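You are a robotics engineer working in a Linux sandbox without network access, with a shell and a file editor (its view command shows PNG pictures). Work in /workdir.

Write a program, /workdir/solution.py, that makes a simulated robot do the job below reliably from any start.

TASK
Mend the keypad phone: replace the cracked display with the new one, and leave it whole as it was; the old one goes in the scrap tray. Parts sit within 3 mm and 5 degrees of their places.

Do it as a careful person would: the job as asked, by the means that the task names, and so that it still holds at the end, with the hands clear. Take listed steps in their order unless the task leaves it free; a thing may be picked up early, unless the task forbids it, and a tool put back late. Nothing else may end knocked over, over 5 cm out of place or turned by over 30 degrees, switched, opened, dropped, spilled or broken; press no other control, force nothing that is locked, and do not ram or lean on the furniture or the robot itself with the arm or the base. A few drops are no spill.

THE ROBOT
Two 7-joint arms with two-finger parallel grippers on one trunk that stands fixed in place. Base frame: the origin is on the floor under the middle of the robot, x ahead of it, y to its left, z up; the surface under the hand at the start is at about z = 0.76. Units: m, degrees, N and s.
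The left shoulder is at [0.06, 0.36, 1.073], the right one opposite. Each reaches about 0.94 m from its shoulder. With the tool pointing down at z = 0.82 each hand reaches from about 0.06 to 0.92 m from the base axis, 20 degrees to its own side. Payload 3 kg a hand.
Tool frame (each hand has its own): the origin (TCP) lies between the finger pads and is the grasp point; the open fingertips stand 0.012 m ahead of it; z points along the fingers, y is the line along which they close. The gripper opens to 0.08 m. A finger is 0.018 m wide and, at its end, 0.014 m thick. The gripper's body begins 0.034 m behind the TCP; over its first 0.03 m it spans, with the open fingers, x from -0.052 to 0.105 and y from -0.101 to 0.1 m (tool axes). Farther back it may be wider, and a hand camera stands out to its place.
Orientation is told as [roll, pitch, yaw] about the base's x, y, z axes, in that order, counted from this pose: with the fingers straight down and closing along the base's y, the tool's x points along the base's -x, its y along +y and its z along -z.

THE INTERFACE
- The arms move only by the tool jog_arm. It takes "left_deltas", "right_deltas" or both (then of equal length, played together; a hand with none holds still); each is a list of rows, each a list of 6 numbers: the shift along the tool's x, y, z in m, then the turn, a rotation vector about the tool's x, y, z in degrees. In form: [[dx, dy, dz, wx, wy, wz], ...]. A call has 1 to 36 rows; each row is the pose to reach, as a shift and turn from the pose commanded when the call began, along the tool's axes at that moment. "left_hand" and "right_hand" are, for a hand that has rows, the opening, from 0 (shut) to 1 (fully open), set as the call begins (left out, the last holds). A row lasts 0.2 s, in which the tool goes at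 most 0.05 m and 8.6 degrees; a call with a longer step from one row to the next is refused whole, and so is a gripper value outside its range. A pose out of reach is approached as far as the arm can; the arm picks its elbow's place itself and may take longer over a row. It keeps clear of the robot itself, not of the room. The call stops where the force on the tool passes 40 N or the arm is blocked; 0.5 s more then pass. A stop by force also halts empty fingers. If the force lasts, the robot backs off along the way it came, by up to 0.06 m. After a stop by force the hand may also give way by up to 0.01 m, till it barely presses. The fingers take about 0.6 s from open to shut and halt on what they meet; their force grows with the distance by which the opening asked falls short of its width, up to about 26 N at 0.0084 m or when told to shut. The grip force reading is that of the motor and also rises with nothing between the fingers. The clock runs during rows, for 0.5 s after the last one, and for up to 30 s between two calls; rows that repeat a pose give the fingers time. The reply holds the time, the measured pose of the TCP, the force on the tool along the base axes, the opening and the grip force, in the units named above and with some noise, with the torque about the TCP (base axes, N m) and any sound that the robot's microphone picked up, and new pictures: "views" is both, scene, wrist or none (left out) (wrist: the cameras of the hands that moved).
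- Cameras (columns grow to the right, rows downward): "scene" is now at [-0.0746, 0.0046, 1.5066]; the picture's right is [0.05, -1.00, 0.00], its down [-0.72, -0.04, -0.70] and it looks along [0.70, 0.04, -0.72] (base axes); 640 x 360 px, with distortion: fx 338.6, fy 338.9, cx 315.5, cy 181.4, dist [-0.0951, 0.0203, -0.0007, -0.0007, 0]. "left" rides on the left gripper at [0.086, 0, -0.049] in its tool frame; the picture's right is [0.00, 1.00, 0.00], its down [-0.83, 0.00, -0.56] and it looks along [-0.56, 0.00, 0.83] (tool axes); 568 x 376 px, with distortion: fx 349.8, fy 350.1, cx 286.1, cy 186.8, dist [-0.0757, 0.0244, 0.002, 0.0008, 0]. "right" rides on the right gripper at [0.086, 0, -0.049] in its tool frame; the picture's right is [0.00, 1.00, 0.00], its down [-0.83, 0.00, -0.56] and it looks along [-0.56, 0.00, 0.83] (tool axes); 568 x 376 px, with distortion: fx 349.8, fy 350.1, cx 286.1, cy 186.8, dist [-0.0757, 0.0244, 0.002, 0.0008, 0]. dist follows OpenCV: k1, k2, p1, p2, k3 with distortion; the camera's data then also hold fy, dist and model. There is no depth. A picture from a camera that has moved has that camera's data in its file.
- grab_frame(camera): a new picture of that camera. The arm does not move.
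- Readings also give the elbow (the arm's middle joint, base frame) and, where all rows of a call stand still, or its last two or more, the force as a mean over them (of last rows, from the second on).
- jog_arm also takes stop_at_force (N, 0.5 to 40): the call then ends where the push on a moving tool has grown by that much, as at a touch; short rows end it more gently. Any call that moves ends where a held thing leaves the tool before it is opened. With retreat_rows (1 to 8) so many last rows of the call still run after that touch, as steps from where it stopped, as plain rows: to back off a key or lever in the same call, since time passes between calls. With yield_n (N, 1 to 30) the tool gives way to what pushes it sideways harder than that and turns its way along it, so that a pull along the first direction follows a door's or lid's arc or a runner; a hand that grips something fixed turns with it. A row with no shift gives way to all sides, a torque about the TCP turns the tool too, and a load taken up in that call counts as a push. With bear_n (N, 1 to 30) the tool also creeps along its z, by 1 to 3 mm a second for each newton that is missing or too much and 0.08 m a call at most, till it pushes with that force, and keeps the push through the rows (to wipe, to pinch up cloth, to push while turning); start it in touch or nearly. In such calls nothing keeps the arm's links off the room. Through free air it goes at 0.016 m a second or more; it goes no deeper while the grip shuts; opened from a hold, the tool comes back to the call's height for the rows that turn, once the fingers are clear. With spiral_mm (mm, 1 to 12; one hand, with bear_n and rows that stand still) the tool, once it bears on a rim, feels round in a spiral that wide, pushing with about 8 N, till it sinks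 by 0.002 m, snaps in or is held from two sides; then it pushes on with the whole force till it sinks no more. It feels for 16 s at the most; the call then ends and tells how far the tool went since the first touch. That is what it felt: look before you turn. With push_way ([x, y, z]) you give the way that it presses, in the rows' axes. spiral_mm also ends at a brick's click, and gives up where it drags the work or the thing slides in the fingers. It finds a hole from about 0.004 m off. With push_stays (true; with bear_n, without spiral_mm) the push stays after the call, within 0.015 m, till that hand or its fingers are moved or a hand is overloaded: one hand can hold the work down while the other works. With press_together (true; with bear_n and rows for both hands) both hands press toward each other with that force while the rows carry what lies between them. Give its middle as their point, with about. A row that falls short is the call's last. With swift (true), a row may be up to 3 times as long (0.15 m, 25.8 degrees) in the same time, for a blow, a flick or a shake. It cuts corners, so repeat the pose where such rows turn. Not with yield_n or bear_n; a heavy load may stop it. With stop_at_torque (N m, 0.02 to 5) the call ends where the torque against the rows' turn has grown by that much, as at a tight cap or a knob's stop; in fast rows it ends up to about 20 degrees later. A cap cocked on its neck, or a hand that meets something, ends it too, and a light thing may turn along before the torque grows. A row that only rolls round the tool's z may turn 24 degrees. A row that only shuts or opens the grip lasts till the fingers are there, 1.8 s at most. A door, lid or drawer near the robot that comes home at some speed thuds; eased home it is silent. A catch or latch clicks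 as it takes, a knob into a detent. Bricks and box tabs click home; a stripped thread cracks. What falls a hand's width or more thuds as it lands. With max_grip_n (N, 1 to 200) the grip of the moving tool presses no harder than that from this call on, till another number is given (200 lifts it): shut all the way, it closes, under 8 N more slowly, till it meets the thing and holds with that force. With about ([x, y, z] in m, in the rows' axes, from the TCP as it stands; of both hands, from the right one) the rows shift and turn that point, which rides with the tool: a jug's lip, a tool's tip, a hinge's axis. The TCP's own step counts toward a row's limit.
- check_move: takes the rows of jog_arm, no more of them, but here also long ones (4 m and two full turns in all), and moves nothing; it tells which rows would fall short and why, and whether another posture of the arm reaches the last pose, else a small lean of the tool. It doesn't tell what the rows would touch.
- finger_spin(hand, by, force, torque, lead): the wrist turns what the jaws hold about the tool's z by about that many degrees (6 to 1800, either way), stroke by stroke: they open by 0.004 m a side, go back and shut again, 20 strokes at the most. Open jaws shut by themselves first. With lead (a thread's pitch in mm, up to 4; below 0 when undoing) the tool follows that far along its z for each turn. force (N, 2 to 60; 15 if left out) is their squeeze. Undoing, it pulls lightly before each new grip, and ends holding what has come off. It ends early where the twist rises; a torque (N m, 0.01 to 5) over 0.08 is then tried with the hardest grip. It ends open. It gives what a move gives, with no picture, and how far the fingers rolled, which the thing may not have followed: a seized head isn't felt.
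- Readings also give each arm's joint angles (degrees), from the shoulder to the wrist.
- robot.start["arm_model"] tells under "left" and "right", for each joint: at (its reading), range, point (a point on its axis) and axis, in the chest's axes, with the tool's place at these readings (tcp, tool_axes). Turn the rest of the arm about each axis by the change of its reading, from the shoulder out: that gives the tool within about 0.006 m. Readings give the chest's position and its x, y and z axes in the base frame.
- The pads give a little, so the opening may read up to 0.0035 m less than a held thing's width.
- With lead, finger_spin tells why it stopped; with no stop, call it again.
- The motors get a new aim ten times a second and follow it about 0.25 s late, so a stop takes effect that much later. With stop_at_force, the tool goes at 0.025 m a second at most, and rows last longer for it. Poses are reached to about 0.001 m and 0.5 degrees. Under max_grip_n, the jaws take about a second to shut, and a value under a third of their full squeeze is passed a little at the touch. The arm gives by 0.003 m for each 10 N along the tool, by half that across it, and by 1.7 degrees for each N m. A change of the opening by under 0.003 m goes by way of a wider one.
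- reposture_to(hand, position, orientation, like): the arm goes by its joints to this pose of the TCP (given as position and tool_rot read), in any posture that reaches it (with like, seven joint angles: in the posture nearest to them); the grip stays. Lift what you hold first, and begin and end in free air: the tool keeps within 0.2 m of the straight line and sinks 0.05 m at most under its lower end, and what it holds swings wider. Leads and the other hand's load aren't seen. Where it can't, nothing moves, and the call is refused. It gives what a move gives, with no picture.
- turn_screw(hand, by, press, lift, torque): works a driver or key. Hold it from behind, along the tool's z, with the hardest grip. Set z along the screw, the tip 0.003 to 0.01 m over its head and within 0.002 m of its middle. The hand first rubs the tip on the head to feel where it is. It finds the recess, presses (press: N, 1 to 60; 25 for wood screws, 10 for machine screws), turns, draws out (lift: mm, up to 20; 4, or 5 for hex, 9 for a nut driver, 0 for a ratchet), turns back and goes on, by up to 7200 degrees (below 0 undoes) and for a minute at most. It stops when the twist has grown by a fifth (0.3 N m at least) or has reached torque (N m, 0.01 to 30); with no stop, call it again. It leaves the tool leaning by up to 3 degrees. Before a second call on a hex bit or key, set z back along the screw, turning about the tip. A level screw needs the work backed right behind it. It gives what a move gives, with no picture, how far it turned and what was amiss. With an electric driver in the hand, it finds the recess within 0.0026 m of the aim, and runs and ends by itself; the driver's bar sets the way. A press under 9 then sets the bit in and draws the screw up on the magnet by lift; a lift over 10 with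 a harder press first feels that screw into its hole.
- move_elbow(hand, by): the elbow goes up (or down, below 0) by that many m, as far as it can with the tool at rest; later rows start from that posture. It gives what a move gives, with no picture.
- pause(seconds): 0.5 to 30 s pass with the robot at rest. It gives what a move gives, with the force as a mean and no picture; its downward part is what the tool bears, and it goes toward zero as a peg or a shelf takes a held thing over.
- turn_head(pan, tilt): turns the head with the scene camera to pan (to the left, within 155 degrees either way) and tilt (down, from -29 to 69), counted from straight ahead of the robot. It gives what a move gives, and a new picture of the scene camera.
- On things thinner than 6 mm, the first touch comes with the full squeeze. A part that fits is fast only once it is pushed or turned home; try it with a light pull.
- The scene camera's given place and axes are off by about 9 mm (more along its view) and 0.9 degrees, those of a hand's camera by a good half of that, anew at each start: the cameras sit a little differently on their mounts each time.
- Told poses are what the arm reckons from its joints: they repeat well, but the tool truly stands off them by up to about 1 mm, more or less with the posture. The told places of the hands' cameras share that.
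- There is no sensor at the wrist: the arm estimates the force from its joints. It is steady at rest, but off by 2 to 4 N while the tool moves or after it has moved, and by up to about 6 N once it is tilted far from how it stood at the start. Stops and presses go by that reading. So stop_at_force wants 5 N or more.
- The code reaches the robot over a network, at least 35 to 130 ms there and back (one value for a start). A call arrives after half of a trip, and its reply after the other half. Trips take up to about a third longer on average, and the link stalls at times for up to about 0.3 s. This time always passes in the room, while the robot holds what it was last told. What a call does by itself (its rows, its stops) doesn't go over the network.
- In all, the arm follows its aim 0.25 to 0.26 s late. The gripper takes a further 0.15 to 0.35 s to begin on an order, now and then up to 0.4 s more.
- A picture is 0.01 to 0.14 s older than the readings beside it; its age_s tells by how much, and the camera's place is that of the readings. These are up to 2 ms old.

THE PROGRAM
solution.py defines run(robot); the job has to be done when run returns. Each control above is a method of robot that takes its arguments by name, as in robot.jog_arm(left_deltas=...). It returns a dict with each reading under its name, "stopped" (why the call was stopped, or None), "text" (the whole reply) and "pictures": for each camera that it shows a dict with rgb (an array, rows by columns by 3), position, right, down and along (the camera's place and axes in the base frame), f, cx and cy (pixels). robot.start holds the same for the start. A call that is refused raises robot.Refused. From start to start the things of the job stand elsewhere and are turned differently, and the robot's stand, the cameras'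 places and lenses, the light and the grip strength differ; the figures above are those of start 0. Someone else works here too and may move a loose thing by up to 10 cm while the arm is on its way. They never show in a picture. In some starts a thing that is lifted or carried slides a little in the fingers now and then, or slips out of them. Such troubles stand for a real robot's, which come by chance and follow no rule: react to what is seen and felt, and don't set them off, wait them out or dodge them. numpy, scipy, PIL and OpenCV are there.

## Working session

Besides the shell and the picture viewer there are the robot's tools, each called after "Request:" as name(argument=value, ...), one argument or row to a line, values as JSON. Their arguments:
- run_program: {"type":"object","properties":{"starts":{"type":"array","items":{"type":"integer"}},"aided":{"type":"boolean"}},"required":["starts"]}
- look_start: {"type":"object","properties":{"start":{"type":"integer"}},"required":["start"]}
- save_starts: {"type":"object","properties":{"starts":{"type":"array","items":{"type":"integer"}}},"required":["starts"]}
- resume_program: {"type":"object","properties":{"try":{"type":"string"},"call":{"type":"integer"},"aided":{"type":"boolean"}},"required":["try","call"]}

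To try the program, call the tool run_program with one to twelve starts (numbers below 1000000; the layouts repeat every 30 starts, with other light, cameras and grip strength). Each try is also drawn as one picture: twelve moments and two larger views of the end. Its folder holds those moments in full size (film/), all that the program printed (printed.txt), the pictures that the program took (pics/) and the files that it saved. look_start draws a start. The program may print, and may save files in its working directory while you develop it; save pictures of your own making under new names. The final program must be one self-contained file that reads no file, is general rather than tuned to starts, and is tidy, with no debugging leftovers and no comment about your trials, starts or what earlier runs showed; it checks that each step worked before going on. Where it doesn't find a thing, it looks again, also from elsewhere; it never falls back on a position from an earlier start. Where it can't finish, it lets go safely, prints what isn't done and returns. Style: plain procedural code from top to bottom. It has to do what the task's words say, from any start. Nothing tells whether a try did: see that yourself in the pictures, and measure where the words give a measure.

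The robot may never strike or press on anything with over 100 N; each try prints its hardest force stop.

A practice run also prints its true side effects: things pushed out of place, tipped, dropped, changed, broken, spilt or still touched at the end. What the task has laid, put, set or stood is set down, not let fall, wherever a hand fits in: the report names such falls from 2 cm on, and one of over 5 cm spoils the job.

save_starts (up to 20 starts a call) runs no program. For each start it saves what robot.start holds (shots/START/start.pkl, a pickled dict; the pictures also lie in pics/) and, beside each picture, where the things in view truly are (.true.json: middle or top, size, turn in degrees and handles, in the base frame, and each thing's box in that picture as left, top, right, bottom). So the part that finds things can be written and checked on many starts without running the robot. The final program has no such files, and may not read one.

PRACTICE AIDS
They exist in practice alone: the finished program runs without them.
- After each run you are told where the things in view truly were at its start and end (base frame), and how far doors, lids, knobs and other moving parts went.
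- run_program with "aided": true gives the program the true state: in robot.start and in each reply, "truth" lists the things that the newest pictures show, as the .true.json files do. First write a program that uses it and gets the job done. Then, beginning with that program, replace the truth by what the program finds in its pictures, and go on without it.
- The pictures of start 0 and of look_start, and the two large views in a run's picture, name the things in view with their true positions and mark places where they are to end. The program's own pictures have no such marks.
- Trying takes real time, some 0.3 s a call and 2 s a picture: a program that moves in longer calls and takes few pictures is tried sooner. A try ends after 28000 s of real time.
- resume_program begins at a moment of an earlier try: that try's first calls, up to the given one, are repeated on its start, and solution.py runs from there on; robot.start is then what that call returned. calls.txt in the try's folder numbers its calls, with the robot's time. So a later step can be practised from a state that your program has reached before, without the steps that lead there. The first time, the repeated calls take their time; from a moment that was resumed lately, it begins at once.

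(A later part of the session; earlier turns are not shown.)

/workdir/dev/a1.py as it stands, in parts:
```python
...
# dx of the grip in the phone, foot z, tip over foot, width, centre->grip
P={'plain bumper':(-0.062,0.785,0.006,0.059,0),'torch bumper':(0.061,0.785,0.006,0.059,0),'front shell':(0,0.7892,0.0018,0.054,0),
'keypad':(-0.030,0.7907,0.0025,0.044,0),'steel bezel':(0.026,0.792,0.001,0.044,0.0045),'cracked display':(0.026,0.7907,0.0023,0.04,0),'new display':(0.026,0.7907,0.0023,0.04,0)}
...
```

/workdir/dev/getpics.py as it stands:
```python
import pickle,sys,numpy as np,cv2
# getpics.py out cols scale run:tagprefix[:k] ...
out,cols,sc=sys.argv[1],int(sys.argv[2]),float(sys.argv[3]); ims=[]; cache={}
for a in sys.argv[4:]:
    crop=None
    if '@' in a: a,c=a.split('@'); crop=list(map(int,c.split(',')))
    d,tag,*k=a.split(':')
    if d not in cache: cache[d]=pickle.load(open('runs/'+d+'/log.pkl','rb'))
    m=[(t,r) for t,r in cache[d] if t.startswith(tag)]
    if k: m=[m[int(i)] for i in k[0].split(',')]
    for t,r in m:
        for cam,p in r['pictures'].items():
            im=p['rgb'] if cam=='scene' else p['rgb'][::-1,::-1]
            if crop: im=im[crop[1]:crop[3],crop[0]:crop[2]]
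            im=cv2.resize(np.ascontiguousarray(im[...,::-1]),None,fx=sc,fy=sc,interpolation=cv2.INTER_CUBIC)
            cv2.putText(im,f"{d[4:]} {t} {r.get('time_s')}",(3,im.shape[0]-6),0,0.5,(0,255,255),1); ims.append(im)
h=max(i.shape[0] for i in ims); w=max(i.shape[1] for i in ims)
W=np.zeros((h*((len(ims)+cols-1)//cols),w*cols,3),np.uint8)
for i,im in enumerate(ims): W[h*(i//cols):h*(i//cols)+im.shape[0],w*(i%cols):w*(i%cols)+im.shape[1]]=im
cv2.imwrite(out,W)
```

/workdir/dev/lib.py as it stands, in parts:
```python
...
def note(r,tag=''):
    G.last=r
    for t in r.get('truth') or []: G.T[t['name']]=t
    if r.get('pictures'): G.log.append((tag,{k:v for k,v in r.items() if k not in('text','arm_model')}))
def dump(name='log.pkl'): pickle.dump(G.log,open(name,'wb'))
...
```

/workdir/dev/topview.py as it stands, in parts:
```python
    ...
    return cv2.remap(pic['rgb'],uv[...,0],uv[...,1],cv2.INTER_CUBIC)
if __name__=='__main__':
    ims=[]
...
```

View /workdir/m1.png

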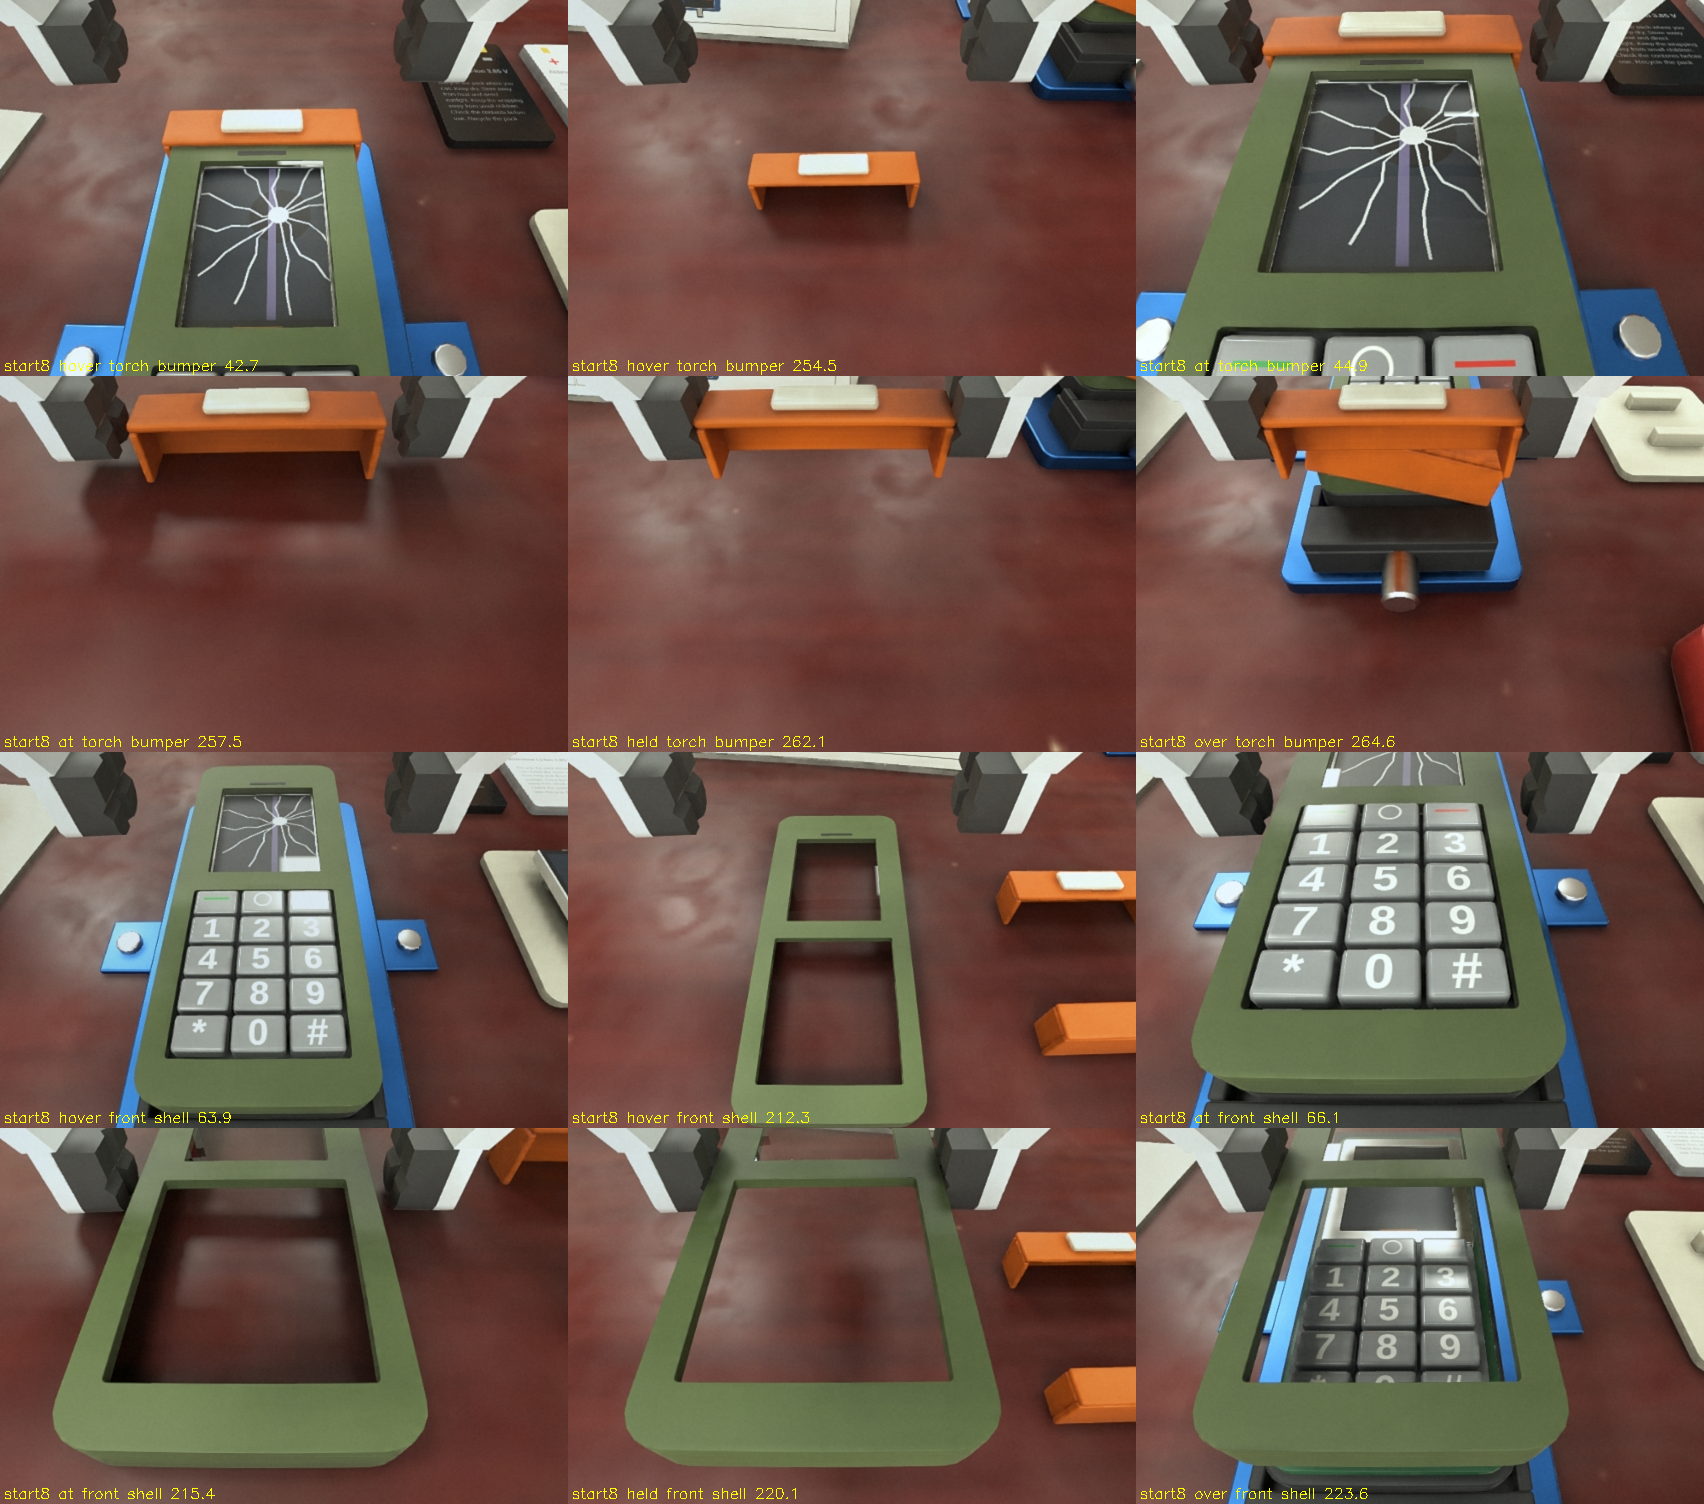

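View /workdir/m2.png

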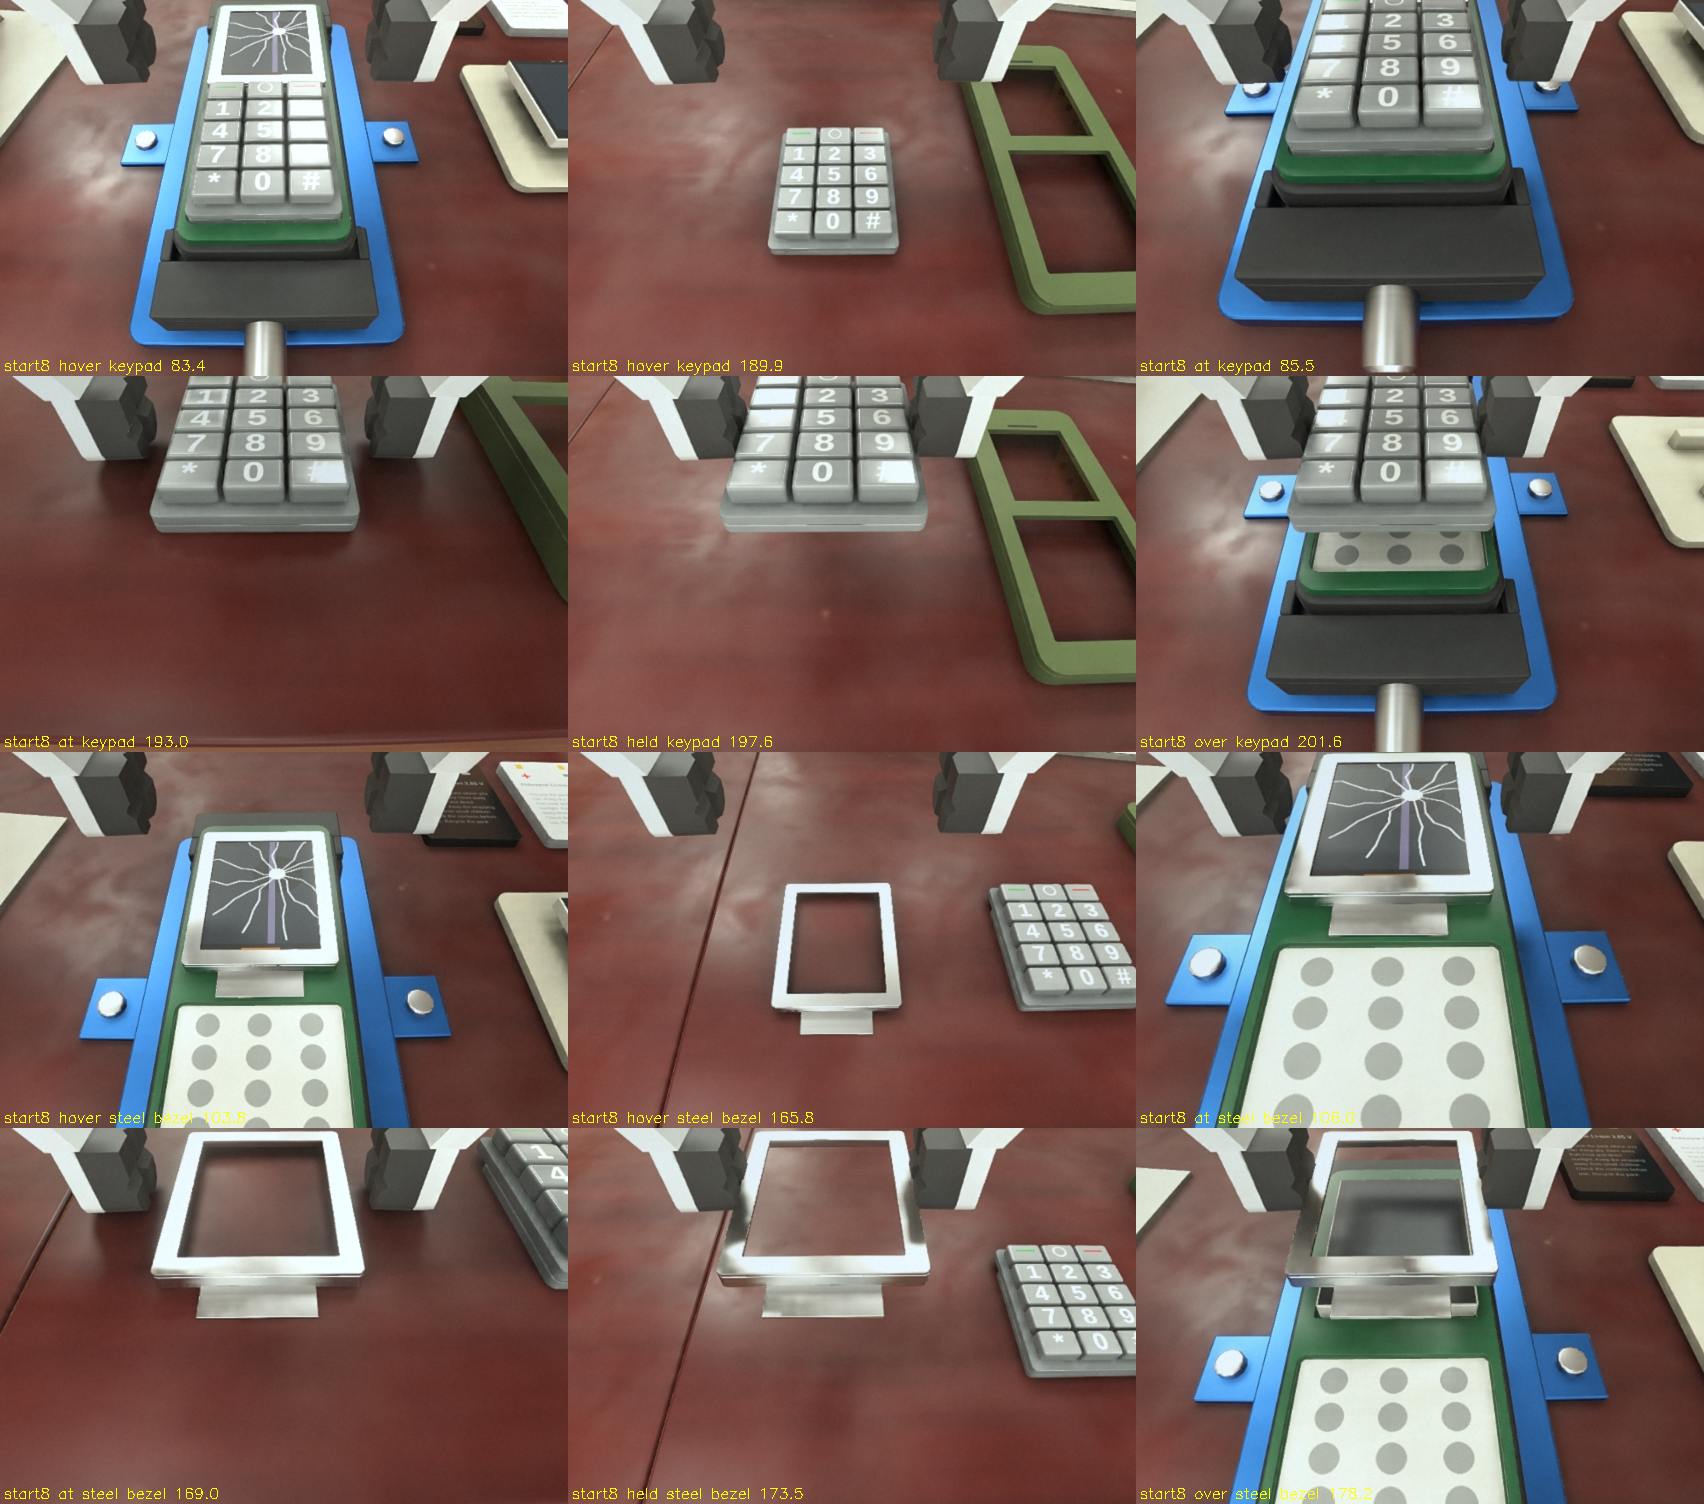

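```bash
cd /workdir && python3 dev/getpics.py m1.png 2 3.0 "011_start8:fingers open@0,0,284,130" "011_start8:fingers near@142,0,426,130" "011_start5:fingers open@0,0,284,130" "011_start5:fingers near@142,0,426,130"  && python3 dev/getpics.py m2.png 3 1.0 "011_start9:hover cracked" "011_start9:at cracked" "011_start9:held cracked:0" "011_start9:down cracked:1" "011_start9:tray" "011_start9:rest" "011_start9:hover new" "011_start9:at new" "011_start9:over new"
```

```text
(no output)
```

View /workdir/m1.png

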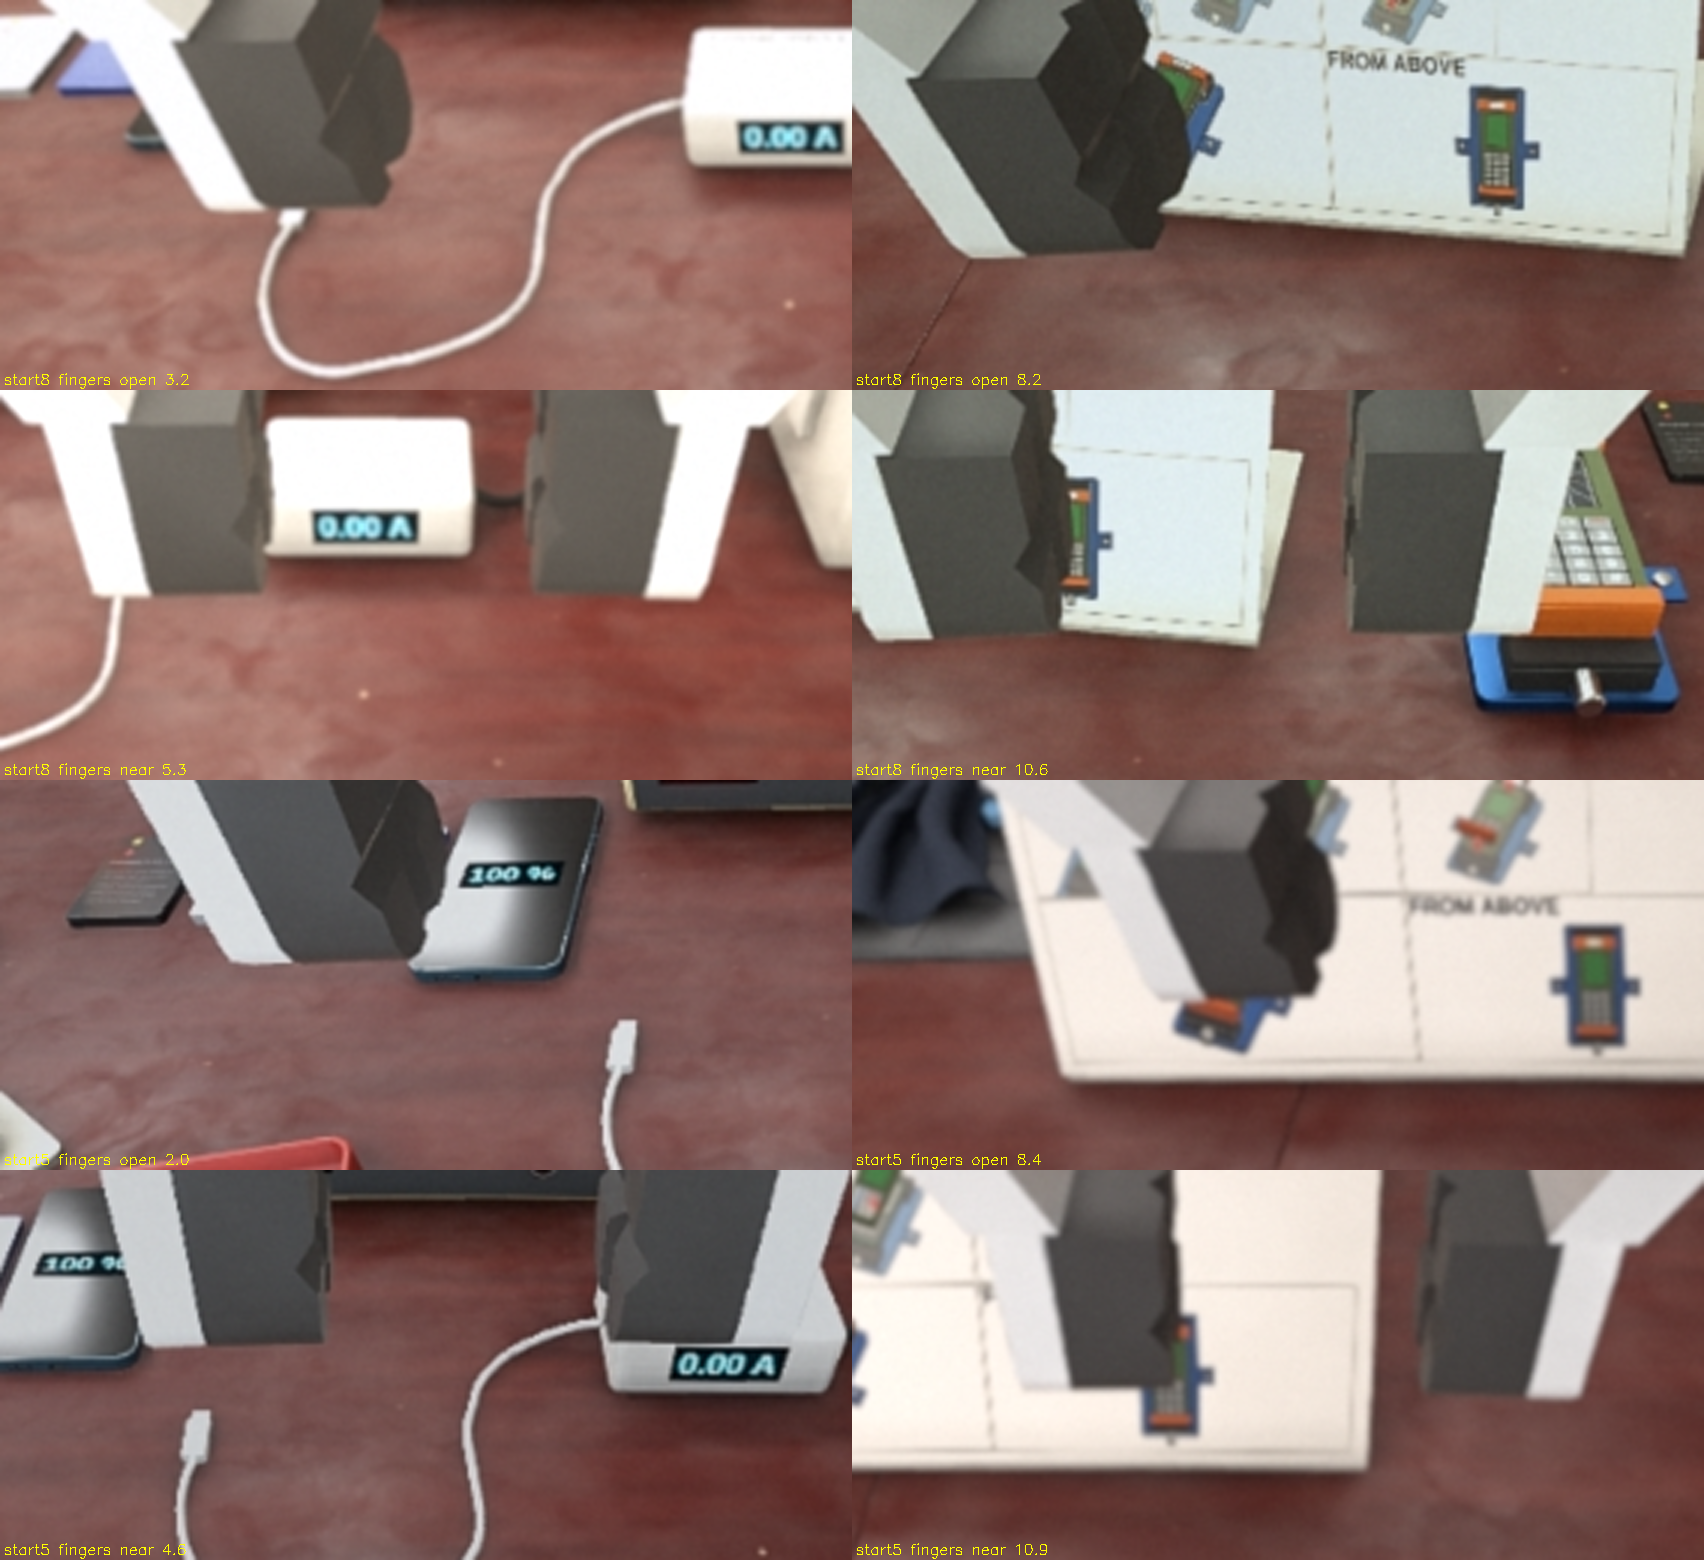

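View /workdir/m2.png

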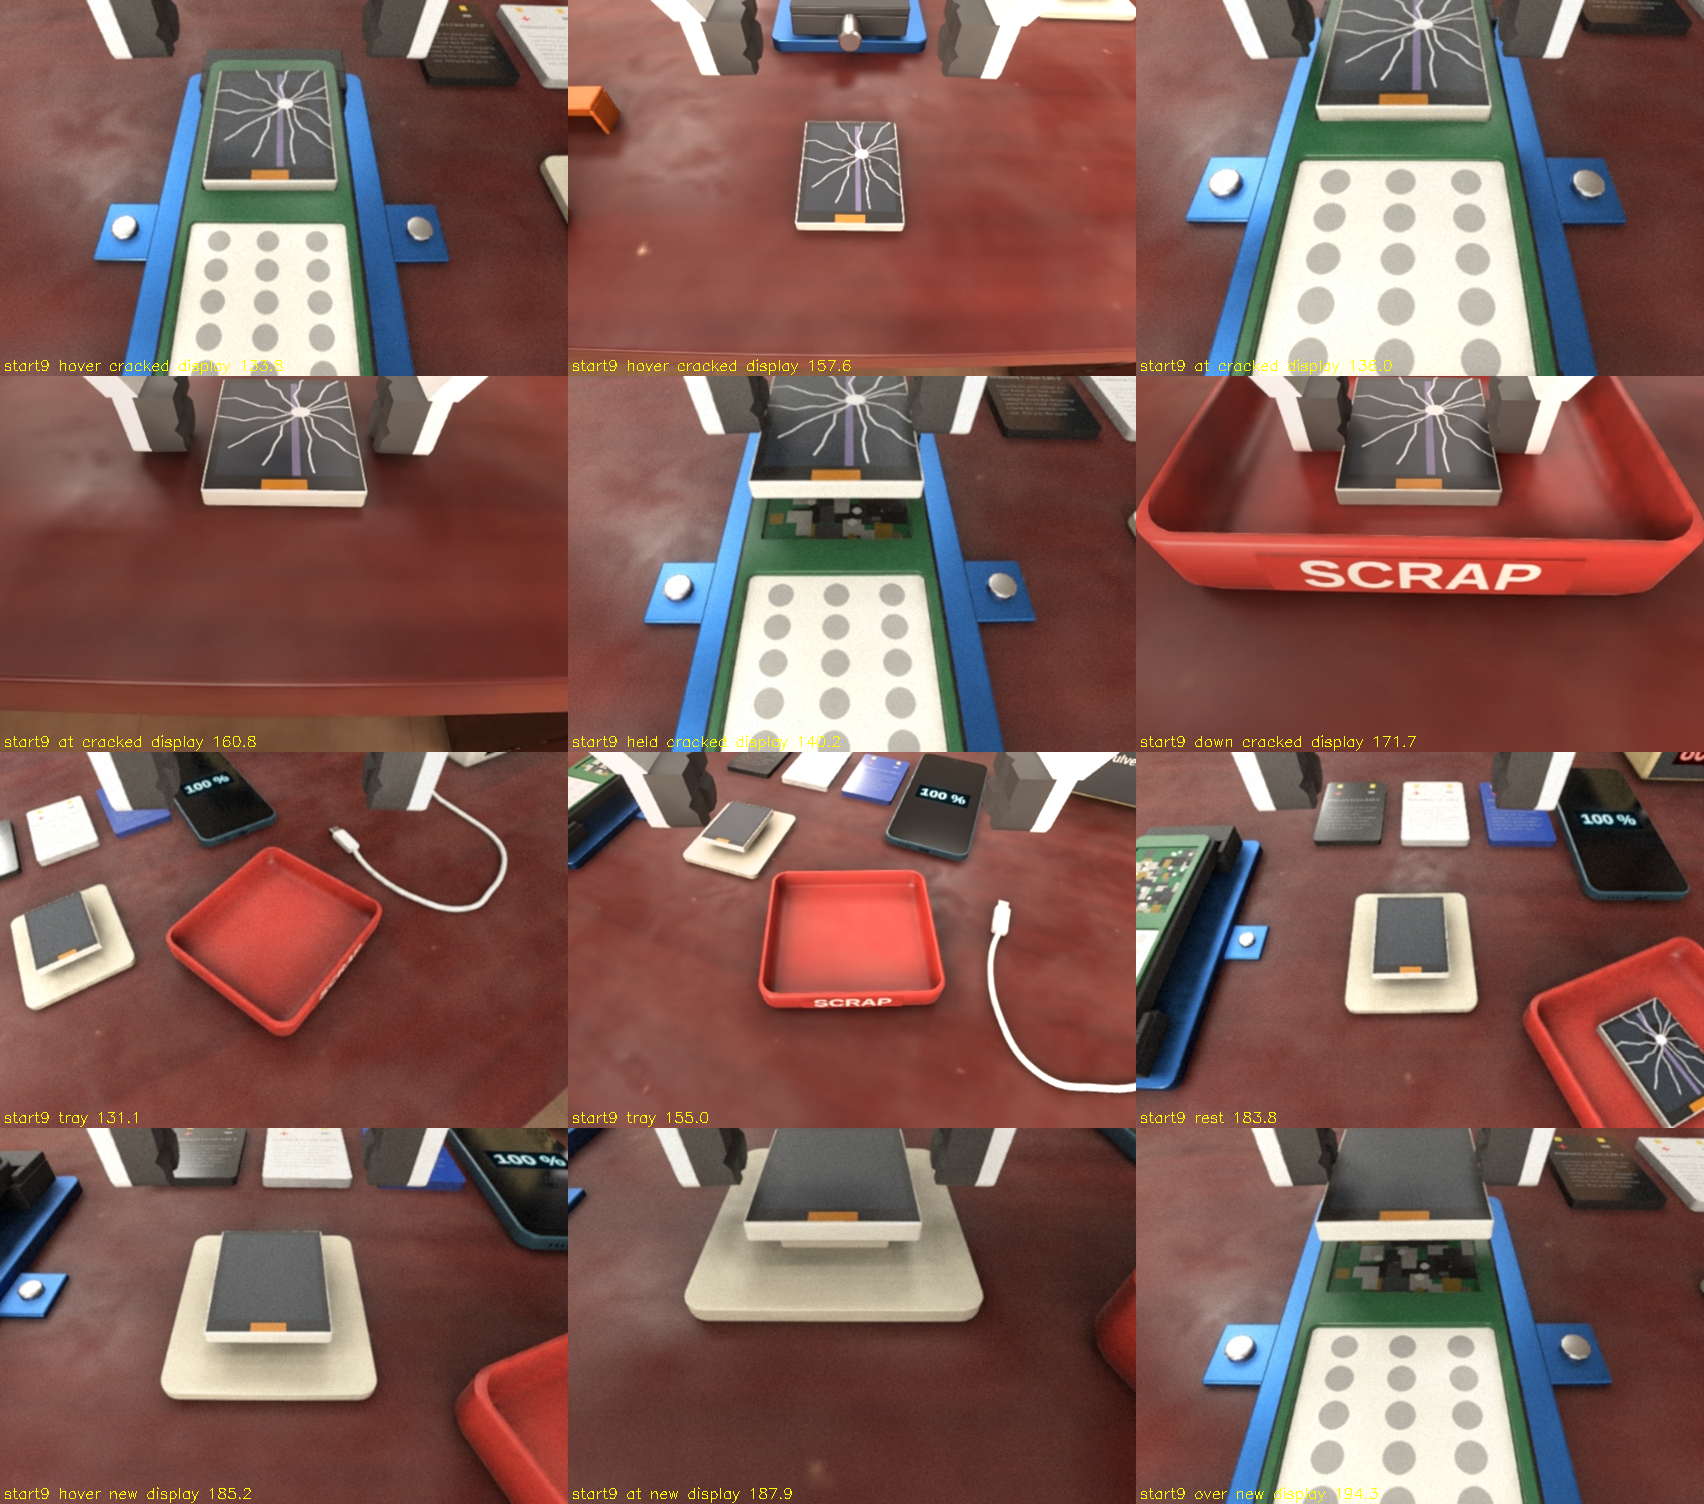

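```bash
cd /workdir && cat > dev/data.py <<'E'
import pickle,glob,numpy as np,os
_c={}
def load(run):
    if run not in _c:
        if len(_c)>3: _c.pop(next(iter(_c)))
        _c[run]=[(t,r) for t,r in pickle.load(open(f'/workdir/runs/{run}/log.pkl','rb')) if 'time_s' in r]
    return _c[run]
RUNS=['010_start1','010_start2','010_start3','010_start17']+[f'011_start{i}' for i in range(4,14)]
def get(run,tag,k=0):
    m=[r for t,r in load(run) if t.startswith(tag)]
    return m[k] if len(m)>k else None
def truth(r): return {t['name']:t for t in r.get('truth') or []}
E
cat > dev/rect.py <<'E'
import sys; sys.path.insert(0,'/workdir/dev')
from data import *; from topview import *
def grid(im,hx,hy,res,step=0.005):
    im=np.ascontiguousarray(im[...,::-1])
    for k in range(-40,41):
        v=int(round((hx-k*step)/res)); u=int(round((hy-k*step)/res))
        if 0<=v<im.shape[0]:
            cv2.line(im,(0,v),(12,v),(0,255,255),1); cv2.line(im,(im.shape[1]-12,v),(9999,v),(0,255,255),1)
            if k%2==0: cv2.putText(im,str(k*5),(14,v+4),0,0.4,(0,255,255),1)
        if 0<=u<im.shape[1]:
            cv2.line(im,(u,0),(u,12),(0,255,255),1)
            if k%2==0: cv2.putText(im,str(k*5),(u-8,24),0,0.4,(0,255,255),1)
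    return im
if __name__=='__main__':
    ims=[]
    for run,tag,k,z in (('011_start8','calib',3,0.8),('011_start8','calib',3,0.766),('011_start8','hover front',0,0.8)):
        r=get(run,tag,k); c=truth(r)['front shell']['centre']; print(c)
        ims.append(grid(top(r['pictures']['left'],c[0],c[1],z,0.11,0.06,0.0002),0.11,0.06,0.0002))
    cv2.imwrite('m1.png',np.hstack(ims))
E
python3 dev/rect.py; python3 - <<'E'
import sys; sys.path.insert(0,'/workdir/dev')
from data import *
for run in RUNS:
    r=get(run,'calib',0); T=truth(r); print(run,[ (T[n]['centre']) for n in ('front shell','plain bumper','torch bumper','keypad','steel bezel','cracked display')], [n for n in T if 'hold' in n])
E
```

```text
[0.79, 0.245, 0.794]
[0.79, 0.245, 0.794]
[0.79, 0.245, 0.794]
010_start1 [[0.79, 0.095, 0.794], [0.728, 0.095, 0.794], [0.851, 0.095, 0.795], [0.76, 0.095, 0.796], [0.812, 0.095, 0.794], [0.816, 0.095, 0.793]] []
010_start2 [[0.74, 0.145, 0.794], [0.678, 0.145, 0.794], [0.801, 0.145, 0.795], [0.71, 0.145, 0.796], [0.762, 0.145, 0.794], [0.766, 0.145, 0.793]] []
010_start3 [[0.74, 0.095, 0.794], [0.678, 0.095, 0.794], [0.801, 0.095, 0.795], [0.71, 0.095, 0.796], [0.762, 0.095, 0.794], [0.766, 0.095, 0.793]] []
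010_start17 [[0.74, 0.045, 0.794], [0.678, 0.045, 0.794], [0.801, 0.045, 0.795], [0.71, 0.045, 0.796], [0.762, 0.045, 0.794], [0.766, 0.045, 0.793]] []
011_start4 [[0.79, 0.195, 0.794], [0.728, 0.195, 0.794], [0.851, 0.195, 0.795], [0.76, 0.195, 0.796], [0.812, 0.195, 0.794], [0.816, 0.195, 0.793]] []
011_start5 [[0.74, 0.095, 0.794], [0.678, 0.095, 0.794], [0.801, 0.095, 0.795], [0.71, 0.095, 0.796], [0.762, 0.095, 0.794], [0.766, 0.095, 0.793]] []
011_start6 [[0.69, 0.045, 0.794], [0.628, 0.045, 0.794], [0.751, 0.045, 0.795], [0.66, 0.045, 0.796], [0.712, 0.045, 0.794], [0.716, 0.045, 0.793]] []
011_start7 [[0.74, 0.195, 0.794], [0.678, 0.195, 0.794], [0.801, 0.195, 0.795], [0.71, 0.195, 0.796], [0.762, 0.195, 0.794], [0.766, 0.195, 0.793]] []
011_start8 [[0.79, 0.245, 0.794], [0.728, 0.245, 0.794], [0.851, 0.245, 0.795], [0.76, 0.245, 0.796], [0.812, 0.245, 0.794], [0.816, 0.245, 0.793]] []
011_start9 [[0.79, 0.145, 0.794], [0.728, 0.145, 0.794], [0.851, 0.145, 0.795], [0.76, 0.145, 0.796], [0.812, 0.145, 0.794], [0.816, 0.145, 0.793]] []
011_start10 [[0.74, 0.145, 0.794], [0.678, 0.145, 0.794], [0.801, 0.145, 0.795], [0.71, 0.145, 0.796], [0.762, 0.145, 0.794], [0.766, 0.145, 0.793]] []
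011_start11 [[0.74, 0.095, 0.794], [0.678, 0.095, 0.794], [0.801, 0.095, 0.795], [0.71, 0.095, 0.796], [0.762, 0.095, 0.794], [0.766, 0.095, 0.793]] []
011_start12 [[0.74, 0.195, 0.794], [0.678, 0.195, 0.794], [0.801, 0.195, 0.795], [0.71, 0.195, 0.796], [0.762, 0.195, 0.794], [0.766, 0.195, 0.793]] []
011_start13 [[0.79, 0.145, 0.794], [0.728, 0.145, 0.794], [0.851, 0.145, 0.795], [0.76, 0.145, 0.796], [0.812, 0.145, 0.794], [0.816, 0.145, 0.793]] []
```

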